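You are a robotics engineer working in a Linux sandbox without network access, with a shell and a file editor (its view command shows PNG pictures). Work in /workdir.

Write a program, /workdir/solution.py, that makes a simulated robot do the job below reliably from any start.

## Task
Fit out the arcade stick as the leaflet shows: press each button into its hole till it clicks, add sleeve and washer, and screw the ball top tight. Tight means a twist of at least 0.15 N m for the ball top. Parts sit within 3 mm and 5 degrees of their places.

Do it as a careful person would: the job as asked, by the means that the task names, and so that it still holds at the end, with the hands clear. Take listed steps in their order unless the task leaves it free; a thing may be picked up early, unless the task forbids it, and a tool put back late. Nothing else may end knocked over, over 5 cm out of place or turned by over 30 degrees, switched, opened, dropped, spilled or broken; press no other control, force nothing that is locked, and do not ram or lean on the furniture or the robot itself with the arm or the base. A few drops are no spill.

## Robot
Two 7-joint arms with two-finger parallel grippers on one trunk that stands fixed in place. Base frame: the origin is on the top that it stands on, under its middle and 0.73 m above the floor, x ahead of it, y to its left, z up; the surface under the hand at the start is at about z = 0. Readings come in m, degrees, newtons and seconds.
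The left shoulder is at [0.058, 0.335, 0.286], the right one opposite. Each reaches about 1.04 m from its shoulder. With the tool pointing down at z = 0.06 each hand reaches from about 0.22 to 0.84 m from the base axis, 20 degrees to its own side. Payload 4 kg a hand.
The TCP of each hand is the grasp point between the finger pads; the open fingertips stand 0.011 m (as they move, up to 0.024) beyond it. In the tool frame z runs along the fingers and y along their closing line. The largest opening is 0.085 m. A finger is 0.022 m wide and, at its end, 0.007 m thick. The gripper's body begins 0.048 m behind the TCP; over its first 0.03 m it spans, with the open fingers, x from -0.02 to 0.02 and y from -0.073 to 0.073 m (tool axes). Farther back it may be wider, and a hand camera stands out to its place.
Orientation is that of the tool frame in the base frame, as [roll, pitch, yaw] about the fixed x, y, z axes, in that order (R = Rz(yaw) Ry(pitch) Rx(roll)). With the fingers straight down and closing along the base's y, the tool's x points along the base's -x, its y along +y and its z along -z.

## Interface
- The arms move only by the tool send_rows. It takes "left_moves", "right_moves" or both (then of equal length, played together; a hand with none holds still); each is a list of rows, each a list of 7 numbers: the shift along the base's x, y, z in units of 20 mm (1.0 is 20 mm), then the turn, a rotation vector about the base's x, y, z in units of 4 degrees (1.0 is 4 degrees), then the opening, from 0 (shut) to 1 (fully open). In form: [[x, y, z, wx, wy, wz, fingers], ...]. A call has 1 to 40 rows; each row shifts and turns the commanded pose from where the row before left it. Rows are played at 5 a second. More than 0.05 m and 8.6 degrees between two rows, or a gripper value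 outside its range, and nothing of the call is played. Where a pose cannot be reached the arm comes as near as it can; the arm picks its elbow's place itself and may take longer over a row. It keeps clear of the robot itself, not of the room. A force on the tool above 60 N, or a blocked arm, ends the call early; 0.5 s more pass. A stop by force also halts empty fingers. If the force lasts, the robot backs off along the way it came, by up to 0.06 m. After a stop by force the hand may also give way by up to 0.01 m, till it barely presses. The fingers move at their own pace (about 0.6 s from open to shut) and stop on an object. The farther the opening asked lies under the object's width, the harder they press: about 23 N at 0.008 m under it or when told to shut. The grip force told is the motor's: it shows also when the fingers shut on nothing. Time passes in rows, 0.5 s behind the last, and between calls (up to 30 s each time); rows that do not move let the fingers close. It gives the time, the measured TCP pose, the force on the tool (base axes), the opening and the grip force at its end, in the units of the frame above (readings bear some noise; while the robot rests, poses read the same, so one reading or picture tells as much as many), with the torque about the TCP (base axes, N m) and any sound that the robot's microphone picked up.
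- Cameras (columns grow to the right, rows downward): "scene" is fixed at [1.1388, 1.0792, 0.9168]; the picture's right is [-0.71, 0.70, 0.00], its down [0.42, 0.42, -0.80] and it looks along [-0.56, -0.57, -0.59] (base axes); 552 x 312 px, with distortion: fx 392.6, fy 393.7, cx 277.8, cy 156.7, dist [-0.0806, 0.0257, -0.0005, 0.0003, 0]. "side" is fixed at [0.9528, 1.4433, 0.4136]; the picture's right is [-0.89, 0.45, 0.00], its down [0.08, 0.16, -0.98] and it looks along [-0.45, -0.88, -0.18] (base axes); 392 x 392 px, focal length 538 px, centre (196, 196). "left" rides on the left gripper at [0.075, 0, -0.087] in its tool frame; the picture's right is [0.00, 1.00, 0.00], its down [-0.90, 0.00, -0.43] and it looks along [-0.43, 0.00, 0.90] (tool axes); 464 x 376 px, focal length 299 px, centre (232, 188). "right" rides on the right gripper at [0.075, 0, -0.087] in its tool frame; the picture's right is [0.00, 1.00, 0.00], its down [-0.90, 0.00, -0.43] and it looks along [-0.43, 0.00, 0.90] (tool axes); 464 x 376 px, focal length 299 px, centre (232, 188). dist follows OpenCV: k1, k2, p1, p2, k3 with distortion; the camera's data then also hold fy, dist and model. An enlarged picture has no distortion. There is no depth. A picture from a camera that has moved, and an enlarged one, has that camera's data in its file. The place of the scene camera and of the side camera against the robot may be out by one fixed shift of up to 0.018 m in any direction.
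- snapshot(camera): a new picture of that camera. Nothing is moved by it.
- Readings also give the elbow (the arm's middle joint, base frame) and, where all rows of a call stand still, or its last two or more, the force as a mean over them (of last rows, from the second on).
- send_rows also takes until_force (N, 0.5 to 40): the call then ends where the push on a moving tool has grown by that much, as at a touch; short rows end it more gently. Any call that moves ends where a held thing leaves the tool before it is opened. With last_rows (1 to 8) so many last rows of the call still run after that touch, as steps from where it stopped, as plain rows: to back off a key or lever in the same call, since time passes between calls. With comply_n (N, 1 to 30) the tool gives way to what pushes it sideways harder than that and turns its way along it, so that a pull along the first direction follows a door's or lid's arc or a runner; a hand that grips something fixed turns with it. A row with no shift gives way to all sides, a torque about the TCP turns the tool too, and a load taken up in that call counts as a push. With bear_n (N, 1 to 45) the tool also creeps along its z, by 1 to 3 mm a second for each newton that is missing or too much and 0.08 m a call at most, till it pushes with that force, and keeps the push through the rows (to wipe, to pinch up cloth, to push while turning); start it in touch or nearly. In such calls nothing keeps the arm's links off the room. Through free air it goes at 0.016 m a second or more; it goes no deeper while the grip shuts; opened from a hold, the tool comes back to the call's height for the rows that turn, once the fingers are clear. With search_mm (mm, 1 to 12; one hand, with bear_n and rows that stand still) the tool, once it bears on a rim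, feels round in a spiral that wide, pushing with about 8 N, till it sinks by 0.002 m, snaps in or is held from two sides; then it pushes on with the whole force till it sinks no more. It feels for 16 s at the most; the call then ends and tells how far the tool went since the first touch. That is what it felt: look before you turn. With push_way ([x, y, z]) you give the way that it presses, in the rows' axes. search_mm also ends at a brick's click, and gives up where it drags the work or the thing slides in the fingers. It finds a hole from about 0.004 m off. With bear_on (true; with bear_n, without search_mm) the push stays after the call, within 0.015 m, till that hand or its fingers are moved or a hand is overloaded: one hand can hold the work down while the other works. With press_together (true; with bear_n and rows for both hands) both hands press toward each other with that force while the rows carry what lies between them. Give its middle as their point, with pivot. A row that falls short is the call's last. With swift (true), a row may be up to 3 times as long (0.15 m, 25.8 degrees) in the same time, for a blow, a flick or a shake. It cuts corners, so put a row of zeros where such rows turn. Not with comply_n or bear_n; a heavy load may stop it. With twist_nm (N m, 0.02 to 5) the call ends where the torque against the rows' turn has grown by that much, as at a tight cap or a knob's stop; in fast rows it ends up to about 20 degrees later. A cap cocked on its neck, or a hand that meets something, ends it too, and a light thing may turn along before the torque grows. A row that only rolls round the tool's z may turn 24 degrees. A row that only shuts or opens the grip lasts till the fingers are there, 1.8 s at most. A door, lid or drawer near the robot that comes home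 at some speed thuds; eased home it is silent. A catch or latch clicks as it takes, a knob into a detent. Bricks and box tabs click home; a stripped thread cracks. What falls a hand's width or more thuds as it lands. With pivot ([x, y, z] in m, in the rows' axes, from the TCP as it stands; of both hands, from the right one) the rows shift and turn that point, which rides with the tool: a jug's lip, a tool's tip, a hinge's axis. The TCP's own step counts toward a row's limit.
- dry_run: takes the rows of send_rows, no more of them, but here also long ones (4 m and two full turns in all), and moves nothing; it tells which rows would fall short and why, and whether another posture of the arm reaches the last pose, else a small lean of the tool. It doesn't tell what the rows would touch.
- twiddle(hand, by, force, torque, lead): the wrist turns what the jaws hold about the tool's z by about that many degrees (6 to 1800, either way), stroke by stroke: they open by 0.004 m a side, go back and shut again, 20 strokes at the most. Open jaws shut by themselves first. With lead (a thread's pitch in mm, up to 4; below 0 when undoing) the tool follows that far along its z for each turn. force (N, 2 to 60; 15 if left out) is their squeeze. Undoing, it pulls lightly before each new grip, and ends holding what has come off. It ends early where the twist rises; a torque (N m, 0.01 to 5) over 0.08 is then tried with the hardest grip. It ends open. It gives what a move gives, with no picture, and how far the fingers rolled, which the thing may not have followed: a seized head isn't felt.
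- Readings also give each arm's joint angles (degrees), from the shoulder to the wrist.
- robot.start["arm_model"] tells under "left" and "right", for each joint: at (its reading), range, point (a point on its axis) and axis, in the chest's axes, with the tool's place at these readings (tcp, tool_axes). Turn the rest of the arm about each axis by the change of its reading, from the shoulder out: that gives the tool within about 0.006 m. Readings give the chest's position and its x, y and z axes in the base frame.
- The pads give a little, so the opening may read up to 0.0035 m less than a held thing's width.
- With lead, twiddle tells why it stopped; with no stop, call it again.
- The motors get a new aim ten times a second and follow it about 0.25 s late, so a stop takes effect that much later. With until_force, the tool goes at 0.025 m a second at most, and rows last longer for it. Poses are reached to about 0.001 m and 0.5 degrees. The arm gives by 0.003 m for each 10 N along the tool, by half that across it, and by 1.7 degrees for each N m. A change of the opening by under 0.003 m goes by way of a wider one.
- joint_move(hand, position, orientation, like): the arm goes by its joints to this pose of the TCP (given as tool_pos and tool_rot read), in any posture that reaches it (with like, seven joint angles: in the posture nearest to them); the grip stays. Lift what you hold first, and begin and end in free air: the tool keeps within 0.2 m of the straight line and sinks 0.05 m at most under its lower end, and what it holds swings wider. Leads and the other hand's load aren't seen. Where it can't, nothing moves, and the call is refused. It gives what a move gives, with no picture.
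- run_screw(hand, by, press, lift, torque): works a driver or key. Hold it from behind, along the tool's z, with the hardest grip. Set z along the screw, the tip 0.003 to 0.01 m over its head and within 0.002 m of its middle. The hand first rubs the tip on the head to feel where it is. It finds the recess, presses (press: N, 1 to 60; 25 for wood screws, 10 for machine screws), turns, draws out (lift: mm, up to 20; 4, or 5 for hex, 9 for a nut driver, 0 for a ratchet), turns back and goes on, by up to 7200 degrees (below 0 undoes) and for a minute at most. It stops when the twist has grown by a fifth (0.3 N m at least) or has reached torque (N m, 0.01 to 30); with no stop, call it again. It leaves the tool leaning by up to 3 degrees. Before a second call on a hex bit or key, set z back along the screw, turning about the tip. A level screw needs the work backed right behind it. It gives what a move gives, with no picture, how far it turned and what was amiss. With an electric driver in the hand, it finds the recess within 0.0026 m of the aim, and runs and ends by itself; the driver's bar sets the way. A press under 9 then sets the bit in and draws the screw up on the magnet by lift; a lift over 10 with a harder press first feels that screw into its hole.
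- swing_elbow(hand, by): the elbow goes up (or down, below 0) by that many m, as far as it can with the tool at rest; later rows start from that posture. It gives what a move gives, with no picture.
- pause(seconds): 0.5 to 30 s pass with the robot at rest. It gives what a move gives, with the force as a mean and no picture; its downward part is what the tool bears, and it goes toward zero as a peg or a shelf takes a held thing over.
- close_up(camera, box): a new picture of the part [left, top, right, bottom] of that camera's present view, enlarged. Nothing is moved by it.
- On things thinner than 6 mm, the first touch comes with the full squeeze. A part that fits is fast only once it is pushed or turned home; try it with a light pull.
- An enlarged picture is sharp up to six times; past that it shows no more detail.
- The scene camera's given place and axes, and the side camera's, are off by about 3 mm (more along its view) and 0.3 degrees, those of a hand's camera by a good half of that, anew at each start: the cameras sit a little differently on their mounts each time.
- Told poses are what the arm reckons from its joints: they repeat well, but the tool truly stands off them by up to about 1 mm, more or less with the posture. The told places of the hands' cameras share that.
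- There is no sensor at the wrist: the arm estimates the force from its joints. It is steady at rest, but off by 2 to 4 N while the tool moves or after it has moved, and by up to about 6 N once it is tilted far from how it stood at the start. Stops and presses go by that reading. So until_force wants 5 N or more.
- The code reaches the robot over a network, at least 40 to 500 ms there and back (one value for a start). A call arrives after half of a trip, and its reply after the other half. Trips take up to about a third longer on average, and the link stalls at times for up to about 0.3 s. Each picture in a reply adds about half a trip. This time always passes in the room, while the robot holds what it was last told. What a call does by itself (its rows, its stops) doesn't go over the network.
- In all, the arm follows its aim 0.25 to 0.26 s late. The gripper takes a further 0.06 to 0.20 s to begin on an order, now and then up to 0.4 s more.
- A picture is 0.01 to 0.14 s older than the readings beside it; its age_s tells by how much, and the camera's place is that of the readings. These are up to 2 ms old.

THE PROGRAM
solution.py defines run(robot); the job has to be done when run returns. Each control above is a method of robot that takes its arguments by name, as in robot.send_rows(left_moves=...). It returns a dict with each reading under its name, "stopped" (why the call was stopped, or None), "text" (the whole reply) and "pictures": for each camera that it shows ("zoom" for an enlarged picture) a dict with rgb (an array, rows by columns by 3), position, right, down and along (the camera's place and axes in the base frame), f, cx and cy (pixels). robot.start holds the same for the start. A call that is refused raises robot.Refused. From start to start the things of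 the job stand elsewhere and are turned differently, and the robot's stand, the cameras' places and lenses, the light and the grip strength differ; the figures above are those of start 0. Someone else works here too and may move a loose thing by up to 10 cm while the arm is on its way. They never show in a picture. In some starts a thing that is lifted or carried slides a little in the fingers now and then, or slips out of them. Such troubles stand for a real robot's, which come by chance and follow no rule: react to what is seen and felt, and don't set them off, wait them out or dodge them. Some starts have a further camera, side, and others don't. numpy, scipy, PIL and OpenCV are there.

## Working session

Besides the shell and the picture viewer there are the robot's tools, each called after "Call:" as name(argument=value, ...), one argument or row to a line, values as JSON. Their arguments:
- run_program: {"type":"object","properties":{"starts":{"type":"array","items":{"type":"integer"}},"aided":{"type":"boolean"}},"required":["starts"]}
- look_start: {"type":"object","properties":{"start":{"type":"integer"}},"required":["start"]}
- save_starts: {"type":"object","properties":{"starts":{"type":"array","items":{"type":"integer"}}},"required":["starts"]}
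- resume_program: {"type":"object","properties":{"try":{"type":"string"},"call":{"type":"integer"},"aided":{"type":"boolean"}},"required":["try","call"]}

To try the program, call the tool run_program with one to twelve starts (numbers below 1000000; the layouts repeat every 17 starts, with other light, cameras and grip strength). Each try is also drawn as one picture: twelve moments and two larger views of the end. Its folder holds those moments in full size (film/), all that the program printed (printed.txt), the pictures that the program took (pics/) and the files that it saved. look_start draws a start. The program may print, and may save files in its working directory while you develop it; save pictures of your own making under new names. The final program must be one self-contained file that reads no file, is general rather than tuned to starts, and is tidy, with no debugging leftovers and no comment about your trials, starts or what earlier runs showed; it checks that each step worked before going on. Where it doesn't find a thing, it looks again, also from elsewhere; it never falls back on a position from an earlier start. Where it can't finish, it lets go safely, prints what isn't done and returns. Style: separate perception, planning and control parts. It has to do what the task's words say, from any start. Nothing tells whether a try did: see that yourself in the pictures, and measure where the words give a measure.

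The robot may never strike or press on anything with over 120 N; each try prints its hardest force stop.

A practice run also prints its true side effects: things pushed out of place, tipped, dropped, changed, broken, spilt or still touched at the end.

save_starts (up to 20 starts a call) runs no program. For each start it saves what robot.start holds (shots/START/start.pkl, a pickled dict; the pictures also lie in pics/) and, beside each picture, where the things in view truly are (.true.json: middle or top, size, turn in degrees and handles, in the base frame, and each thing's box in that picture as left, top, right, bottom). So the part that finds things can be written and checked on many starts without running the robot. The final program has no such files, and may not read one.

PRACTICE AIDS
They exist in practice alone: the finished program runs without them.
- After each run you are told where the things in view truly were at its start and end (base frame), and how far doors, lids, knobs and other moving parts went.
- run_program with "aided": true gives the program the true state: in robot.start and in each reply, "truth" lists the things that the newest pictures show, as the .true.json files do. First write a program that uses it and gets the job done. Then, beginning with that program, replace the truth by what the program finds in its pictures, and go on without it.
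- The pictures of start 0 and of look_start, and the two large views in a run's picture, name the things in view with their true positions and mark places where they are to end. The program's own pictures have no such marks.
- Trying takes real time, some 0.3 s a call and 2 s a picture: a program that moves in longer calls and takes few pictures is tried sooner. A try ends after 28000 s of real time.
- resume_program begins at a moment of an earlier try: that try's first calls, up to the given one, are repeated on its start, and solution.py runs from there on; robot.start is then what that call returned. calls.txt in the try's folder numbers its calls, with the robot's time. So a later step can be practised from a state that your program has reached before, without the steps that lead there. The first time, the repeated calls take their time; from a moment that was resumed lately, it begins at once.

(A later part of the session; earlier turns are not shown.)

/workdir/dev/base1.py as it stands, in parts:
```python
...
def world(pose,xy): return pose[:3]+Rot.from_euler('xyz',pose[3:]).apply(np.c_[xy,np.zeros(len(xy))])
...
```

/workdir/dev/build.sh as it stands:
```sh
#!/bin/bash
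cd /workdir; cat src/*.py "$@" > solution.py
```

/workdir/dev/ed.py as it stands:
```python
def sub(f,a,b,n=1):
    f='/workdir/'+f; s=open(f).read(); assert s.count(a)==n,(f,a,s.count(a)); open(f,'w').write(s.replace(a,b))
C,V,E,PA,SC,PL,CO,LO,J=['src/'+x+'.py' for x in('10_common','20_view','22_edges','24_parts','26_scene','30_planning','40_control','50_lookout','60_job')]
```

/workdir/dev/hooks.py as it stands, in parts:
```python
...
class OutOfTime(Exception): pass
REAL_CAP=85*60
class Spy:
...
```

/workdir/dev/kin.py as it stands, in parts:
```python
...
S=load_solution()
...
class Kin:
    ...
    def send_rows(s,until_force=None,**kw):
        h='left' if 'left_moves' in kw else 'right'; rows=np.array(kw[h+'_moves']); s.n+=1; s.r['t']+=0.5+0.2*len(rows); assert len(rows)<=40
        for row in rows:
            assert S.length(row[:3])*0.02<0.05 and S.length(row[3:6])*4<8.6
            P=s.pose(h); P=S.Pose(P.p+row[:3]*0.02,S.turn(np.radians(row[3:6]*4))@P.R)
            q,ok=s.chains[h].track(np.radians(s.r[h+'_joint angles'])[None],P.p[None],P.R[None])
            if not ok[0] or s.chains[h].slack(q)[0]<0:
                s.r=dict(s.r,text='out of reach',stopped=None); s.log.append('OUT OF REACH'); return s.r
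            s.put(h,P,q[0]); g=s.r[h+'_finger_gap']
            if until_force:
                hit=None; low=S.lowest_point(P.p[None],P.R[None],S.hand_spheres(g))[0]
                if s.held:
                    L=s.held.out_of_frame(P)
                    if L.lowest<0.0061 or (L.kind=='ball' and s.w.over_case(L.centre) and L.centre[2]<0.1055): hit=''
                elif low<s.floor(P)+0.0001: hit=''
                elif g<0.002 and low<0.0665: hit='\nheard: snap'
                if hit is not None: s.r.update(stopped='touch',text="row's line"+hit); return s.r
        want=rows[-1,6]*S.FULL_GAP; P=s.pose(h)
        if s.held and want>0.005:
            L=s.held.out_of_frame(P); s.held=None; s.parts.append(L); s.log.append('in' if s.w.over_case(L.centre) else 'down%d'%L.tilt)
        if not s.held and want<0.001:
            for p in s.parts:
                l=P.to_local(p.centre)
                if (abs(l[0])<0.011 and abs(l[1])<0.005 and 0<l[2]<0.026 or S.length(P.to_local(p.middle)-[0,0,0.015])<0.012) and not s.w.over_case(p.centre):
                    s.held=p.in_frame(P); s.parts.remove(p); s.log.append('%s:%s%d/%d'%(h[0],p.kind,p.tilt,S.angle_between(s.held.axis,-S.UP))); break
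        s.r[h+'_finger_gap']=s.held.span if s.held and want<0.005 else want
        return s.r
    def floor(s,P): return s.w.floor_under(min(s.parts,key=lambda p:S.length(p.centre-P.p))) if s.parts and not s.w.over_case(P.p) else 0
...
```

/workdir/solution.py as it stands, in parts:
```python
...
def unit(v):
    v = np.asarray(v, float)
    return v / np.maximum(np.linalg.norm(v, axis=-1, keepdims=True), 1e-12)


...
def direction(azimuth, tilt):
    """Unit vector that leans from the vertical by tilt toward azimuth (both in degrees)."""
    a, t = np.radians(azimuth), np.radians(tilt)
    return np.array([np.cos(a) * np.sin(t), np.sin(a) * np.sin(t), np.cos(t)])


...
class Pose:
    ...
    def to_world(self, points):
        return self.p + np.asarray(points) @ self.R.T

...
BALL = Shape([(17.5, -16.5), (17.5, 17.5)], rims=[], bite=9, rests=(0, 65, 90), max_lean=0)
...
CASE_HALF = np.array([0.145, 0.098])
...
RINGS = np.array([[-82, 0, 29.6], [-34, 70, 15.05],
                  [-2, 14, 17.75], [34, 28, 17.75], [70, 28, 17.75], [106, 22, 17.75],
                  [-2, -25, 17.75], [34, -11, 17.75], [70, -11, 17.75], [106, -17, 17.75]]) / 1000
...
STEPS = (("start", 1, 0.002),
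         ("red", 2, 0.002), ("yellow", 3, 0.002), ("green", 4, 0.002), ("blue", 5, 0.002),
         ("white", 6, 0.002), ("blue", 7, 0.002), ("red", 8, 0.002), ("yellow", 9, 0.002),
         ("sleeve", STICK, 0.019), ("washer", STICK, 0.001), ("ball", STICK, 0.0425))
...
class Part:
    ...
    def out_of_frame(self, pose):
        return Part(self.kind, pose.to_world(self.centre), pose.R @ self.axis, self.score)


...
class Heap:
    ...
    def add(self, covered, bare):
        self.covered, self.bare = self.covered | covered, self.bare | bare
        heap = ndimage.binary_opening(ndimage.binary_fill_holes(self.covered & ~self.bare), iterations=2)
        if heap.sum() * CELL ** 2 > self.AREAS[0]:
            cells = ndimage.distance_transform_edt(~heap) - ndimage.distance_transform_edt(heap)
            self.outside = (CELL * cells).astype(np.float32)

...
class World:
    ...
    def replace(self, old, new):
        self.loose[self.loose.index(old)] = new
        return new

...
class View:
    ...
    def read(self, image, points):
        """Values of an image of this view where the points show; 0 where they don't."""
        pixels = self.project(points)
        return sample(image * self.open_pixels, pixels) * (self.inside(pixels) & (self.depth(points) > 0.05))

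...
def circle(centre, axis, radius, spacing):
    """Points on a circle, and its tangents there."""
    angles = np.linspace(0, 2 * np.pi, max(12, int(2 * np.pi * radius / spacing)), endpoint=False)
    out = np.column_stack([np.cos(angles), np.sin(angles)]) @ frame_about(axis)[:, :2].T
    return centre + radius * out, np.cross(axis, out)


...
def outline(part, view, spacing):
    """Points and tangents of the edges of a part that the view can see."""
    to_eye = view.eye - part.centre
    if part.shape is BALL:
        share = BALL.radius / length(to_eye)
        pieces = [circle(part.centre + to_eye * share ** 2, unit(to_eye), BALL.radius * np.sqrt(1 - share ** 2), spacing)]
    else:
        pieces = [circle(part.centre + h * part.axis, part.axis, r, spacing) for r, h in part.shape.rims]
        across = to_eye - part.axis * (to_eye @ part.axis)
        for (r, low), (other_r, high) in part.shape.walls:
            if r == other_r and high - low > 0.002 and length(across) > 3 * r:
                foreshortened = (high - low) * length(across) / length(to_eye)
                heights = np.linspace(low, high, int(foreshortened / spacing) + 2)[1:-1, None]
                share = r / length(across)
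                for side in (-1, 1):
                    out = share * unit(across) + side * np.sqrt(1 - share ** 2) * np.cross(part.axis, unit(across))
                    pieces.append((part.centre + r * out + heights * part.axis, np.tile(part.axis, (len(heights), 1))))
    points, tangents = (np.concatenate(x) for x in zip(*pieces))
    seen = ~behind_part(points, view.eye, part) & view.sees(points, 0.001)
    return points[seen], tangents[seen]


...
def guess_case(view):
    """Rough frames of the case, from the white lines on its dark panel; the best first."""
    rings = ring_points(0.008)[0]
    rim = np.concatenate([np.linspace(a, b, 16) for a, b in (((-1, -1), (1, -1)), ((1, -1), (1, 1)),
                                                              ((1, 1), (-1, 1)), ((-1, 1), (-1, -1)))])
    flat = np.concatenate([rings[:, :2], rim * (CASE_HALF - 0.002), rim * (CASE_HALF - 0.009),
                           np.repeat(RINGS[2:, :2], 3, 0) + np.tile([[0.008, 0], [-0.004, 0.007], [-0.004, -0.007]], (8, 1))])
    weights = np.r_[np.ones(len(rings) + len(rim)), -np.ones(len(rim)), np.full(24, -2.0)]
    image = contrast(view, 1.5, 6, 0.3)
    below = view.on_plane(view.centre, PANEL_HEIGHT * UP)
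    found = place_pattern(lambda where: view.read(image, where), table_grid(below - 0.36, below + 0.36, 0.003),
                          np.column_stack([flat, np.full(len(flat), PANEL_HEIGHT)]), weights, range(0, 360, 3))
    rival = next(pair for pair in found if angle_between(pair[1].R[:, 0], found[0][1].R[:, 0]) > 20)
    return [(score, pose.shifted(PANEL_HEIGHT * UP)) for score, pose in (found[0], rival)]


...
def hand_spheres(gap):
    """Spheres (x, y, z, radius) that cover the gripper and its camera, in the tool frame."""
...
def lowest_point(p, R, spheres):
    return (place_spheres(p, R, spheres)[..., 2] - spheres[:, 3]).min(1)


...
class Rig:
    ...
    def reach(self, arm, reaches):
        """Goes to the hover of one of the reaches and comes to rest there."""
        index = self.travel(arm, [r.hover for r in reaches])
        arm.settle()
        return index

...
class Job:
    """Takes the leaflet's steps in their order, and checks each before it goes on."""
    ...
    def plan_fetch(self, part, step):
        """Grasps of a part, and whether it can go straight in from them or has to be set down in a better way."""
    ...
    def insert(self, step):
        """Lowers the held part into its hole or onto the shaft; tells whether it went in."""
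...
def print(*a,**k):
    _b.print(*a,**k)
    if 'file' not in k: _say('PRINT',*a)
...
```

```bash
cd /workdir && python3 - <<'P'
import sys,re; sys.path.insert(0,'dev')
from ed import *
sub(E,"""        pieces = [circle(part.centre + to_eye * share ** 2, unit(to_eye), BALL.radius * np.sqrt(1 - share ** 2), spacing)]
""","""        radius = BALL.radius * np.sqrt(1 - share ** 2)
        pieces = [circle(part.centre + to_eye * share ** 2, unit(to_eye), radius, spacing)]
""")
sub(SC,"""    flat = np.concatenate([rings[:, :2], rim * (CASE_HALF - 0.002), rim * (CASE_HALF - 0.009),
                           np.repeat(RINGS[2:, :2], 3, 0) + np.tile([[0.008, 0], [-0.004, 0.007], [-0.004, -0.007]], (8, 1))])
    weights = np.r_[np.ones(len(rings) + len(rim)), -np.ones(len(rim)), np.full(24, -2.0)]
""","""    holes = (RINGS[2:, None, :2] + [[0.008, 0], [-0.004, 0.007], [-0.004, -0.007]]).reshape(-1, 2)
    flat = np.concatenate([rings[:, :2], rim * (CASE_HALF - 0.002), rim * (CASE_HALF - 0.009), holes])
    weights = np.r_[np.ones(len(rings) + len(rim)), -np.ones(len(rim)), np.full(len(holes), -2.0)]
""")
P
cat > dev/lint.py <<'E'
import ast,re,sys,collections
s=open('/workdir/solution.py').read(); t=ast.parse(s)
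words=collections.Counter(re.findall(r'[A-Za-z_]\w*',re.sub(r'""".*?"""|#[^\n]*','',s,flags=re.S)))
names=set()
for n in ast.walk(t):
    if isinstance(n,(ast.FunctionDef,ast.ClassDef)): names.add(n.name)
    if isinstance(n,ast.Name) and isinstance(n.ctx,ast.Store): names.add(n.id)
    if isinstance(n,ast.Attribute) and isinstance(n.ctx,ast.Store): names.add(n.attr)
    if isinstance(n,ast.alias): names.add(n.asname or n.name)
    if isinstance(n,ast.arg): names.add(n.arg)
print('once:',[n for n in names if words[n]<2])
for f in ast.walk(t):
    if isinstance(f,ast.FunctionDef):
        st={n.id for n in ast.walk(f) if isinstance(n,ast.Name) and isinstance(n.ctx,ast.Store)}|{a.arg for a in f.args.args}
        ld={n.id for n in ast.walk(f) if isinstance(n,ast.Name) and isinstance(n.ctx,ast.Load)}
        u=st-ld-{'_','self'}
        if u: print(f.name,'unused',u)
import builtins
top=names|set(dir(builtins))|{h.name for h in ast.walk(t) if isinstance(h,ast.ExceptHandler)}
print('undefined:',{n.id for n in ast.walk(t) if isinstance(n,ast.Name) and n.id not in top})
print('long:',[i+1 for i,l in enumerate(s.split('\n')) if len(l)>120],'lines',s.count('\n'))
E
dev/build.sh; python3 dev/lint.py; cat > tmp/t.py <<'E'
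import sys; sys.path.insert(0,'/workdir/dev')
from kin import *
K=Kin(9,0); w=K.w; job=S.Job(K); job.world.case,job.world.leaflet=w.case,w.leaflet
for c,a in ((np.array([0.40,0.12,0.007]),S.UP),(w.case.to_world([0.05,-0.068,0.001]),S.UP),(np.array([0.422,0.076,0.0145]),S.UP),(np.array([0.41,0.076,0.0115]),S.direction(30,22))):
    p=S.Part('washer',c,a); job.world.loose=[p]
    g,d=job.plan_fetch(p,S.STEPS[10]); g=g[0]; P=g.reach.pose
    print(d,g.low,g.held.centre,g.held.axis,'lowest tip',S.lowest_point(P.p[None],P.R[None],S.hand_spheres(0.036)),'err',g.held.out_of_frame(P).centre-c, 'corner x',S.hand_spheres(.036)[np.argmin(P.to_world(S.hand_spheres(.036)[:9,:3])[:,2])][:3])
E
export OMP_NUM_THREADS=1 OPENBLAS_NUM_THREADS=1; tail -5 dev/kin.py; (timeout 100 python3 tmp/t.py & timeout 100 python3 dev/kin.py 8; wait)
```

```text
once: []
undefined: set()
long: [] lines 2432
    try: S.Job(K).run()
    except Exception: traceback.print_exc()
    print('L',n,'sim %.0f calls %d cpu %.0f'%(K.r['t'],K.n,time.time()-t),' '.join(x for x in K.log if x!='in'),flush=True)
for a in sys.argv[1:] if __name__=='__main__' else ():
    n,_,seed=a.partition(':'); go(int(n),int(seed or 0))
True True [-0.008   0.      0.0229] [ 0.3256  0.     -0.9455] lowest tip [0.0061] err [0. 0. 0.] corner x [-0.011   0.018   0.0229]
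True True [-0.008   0.      0.0229] [ 0.3256  0.     -0.9455] lowest tip [0.0581] err [0. 0. 0.] corner x [-0.011   0.018   0.0229]
True False [0.     0.     0.0166] [ 0.  0. -1.] lowest tip [0.0083] err [ 0.  0. -0.] corner x [-0.011   0.018   0.0229]
True True [ 0.0018 -0.      0.0212] [ 0.  0. -1.] lowest tip [0.0078] err [0.     0.     0.0016] corner x [0.011  0.025  0.0229]
Step 1 (start): the part slipped out of the fingers.
Step 1 (start): the part was not found.
Step 1 (start): the part was not found.
Step 1 (start): the part was not found.
Step 1 (start): the part was not found.
Not done: start, red, yellow, green, blue, white, blue, red, yellow, sleeve, washer, ball
L 8 sim 422 calls 202 cpu 33 l:start0/0 down26
```

```bash
cd /workdir && python3 - <<'P'
s=open('dev/kin.py').read()
s=s.replace("        s.r[h+'_finger_gap']=s.held.span if s.held and want<0.005 else want\n","        s.r[h+'_finger_gap']=s.held.span if s.held and want<0.005 else want; s.r[h+'_gripper_force']=25*bool(s.held)\n")
open('dev/kin.py','w').write(s)
P
export OMP_NUM_THREADS=1 OPENBLAS_NUM_THREADS=1; timeout 100 python3 dev/kin.py 8; cp -r src src_bak_1122; sed -i 's/REAL_CAP=85\*60/REAL_CAP=90*60/' dev/hooks.py; dev/build.sh dev/hooks.py dev/dbg.py; grep -n "REAL_CAP" solution.py; tail -30 dev/fall.py | cut -c1-200
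```

```text
The arcade stick is fitted out.
L 8 sim 528 calls 297 cpu 31 l:start0/0 l:red0/0 l:yellow0/9 l:green0/0 l:blue0/19 l:white0/0 l:blue0/0 l:red0/0 l:yellow0/0 l:sleeve0/18 l:washer0/0 l:ball0/0
2457:REAL_CAP=90*60
2465:            if t-s.t0>REAL_CAP: raise OutOfTime()
    w.case,w.leaflet=T.case,T.leaflet; m=shirt_mask(n); w.cloth.add(m,~m)
    k=rng.integers(12); step=S.STEPS[k]; loose=list(T.loose)
    for s in S.STEPS[:k+1]:
        loose.remove([p for p in loose if p.kind==s[0]][0])
    w.fitted=[w.home(s).in_frame(w.case) for s in S.STEPS[:k]]; w.loose=loose
    g=np.array([w.leaflet.to_world([u,x,0]) for u in np.arange(-0.26,0.27,0.02) for x in np.arange(-0.31,-0.05,0.02)])
    w.level=[x[:2] for x in g if not w.over_case(x,0.03) and min([1]+[S.length((x-p.centre)[:2]) for p in loose])>0.045]; w.table=[x[:2] for x in g]
    sh=S.SHAPES[step[0]]
    tilt=0 if sh is S.WASHER else rng.uniform(0,180) if sh is S.BALL else rng.choice([0,sh.rests[-1],180],p=[.15,.7,.15])
    a=S.direction(rng.uniform(0,360),tilt); p=S.Part(step[0],np.zeros(3),a)
    for _ in range(200):
        if where=='wall':
            ax=rng.integers(2); sg=rng.choice([-1,1]); l=np.r_[rng.uniform(-1,1,2)*S.CASE_HALF,0]; nrm=w.case.R[:,ax]*sg
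            l[ax]=sg*(S.CASE_HALF[ax]+p.overhang(-nrm)+rng.uniform(0.0005,0.012)); c=w.case.to_world(l); c[2]=0.006-p.lowest
        elif where=='top':
            c=w.case.to_world(np.r_[rng.uniform(-0.92,0.92,2)*S.CASE_HALF,-p.lowest])
        else:
            c=w.leaflet.to_world([rng.uniform(-0.3,0.4),rng.uniform(-0.42,-0.01),0.004-p.lowest])
            if w.over_case(c,0.03) or S.length(c[:2])<0.1 or S.length(c[:2]-[0.058,0.335])<0.1: continue
        q=S.Part(step[0],c,a)
        if all(S.part_distance(q.middle,o)>sh.radius+0.003 for o in w.parts) and (where!='top' or S.length(w.case.to_local(q.middle)[:2]-S.RINGS[0,:2])>0.024) and w.leaflet.to_local(q.middle)[1]<-0.01
    w.loose.append(q); J.rig.park(J.rig.idle,[w.case.p])
    try:
        gr,direct=J.plan_fetch(q,step); res='direct' if direct else 'pinch' if gr[0].widths[0]!=gr[0].widths[1] else 'table'
        res+='' if J.arm.name=='left' else '-R'
    except S.Setback:
        res='NONE'; print('  none L',n,where,q.kind,'tilt %.0f'%q.tilt,'at',q.centre.round(3),'case-local',w.case.to_local(q.centre).round(3),(a@w.case.R).round(2),'leaf',w.leaflet.to_local(q.centre).
    return res
for where in args:
    rng=np.random.default_rng(1); c=Counter(trial(n%17,rng,where) for n in range(68)); print(where,dict(c),flush=True)
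```

```bash
cd /workdir && export OMP_NUM_THREADS=1 OPENBLAS_NUM_THREADS=1; (printf 'wall\ntop\nfree\n' | xargs -n1 -P1 timeout 900 python3 -u dev/fall.py > tmp/fall.out 2>&1 &); echo started
```

```text
started
```

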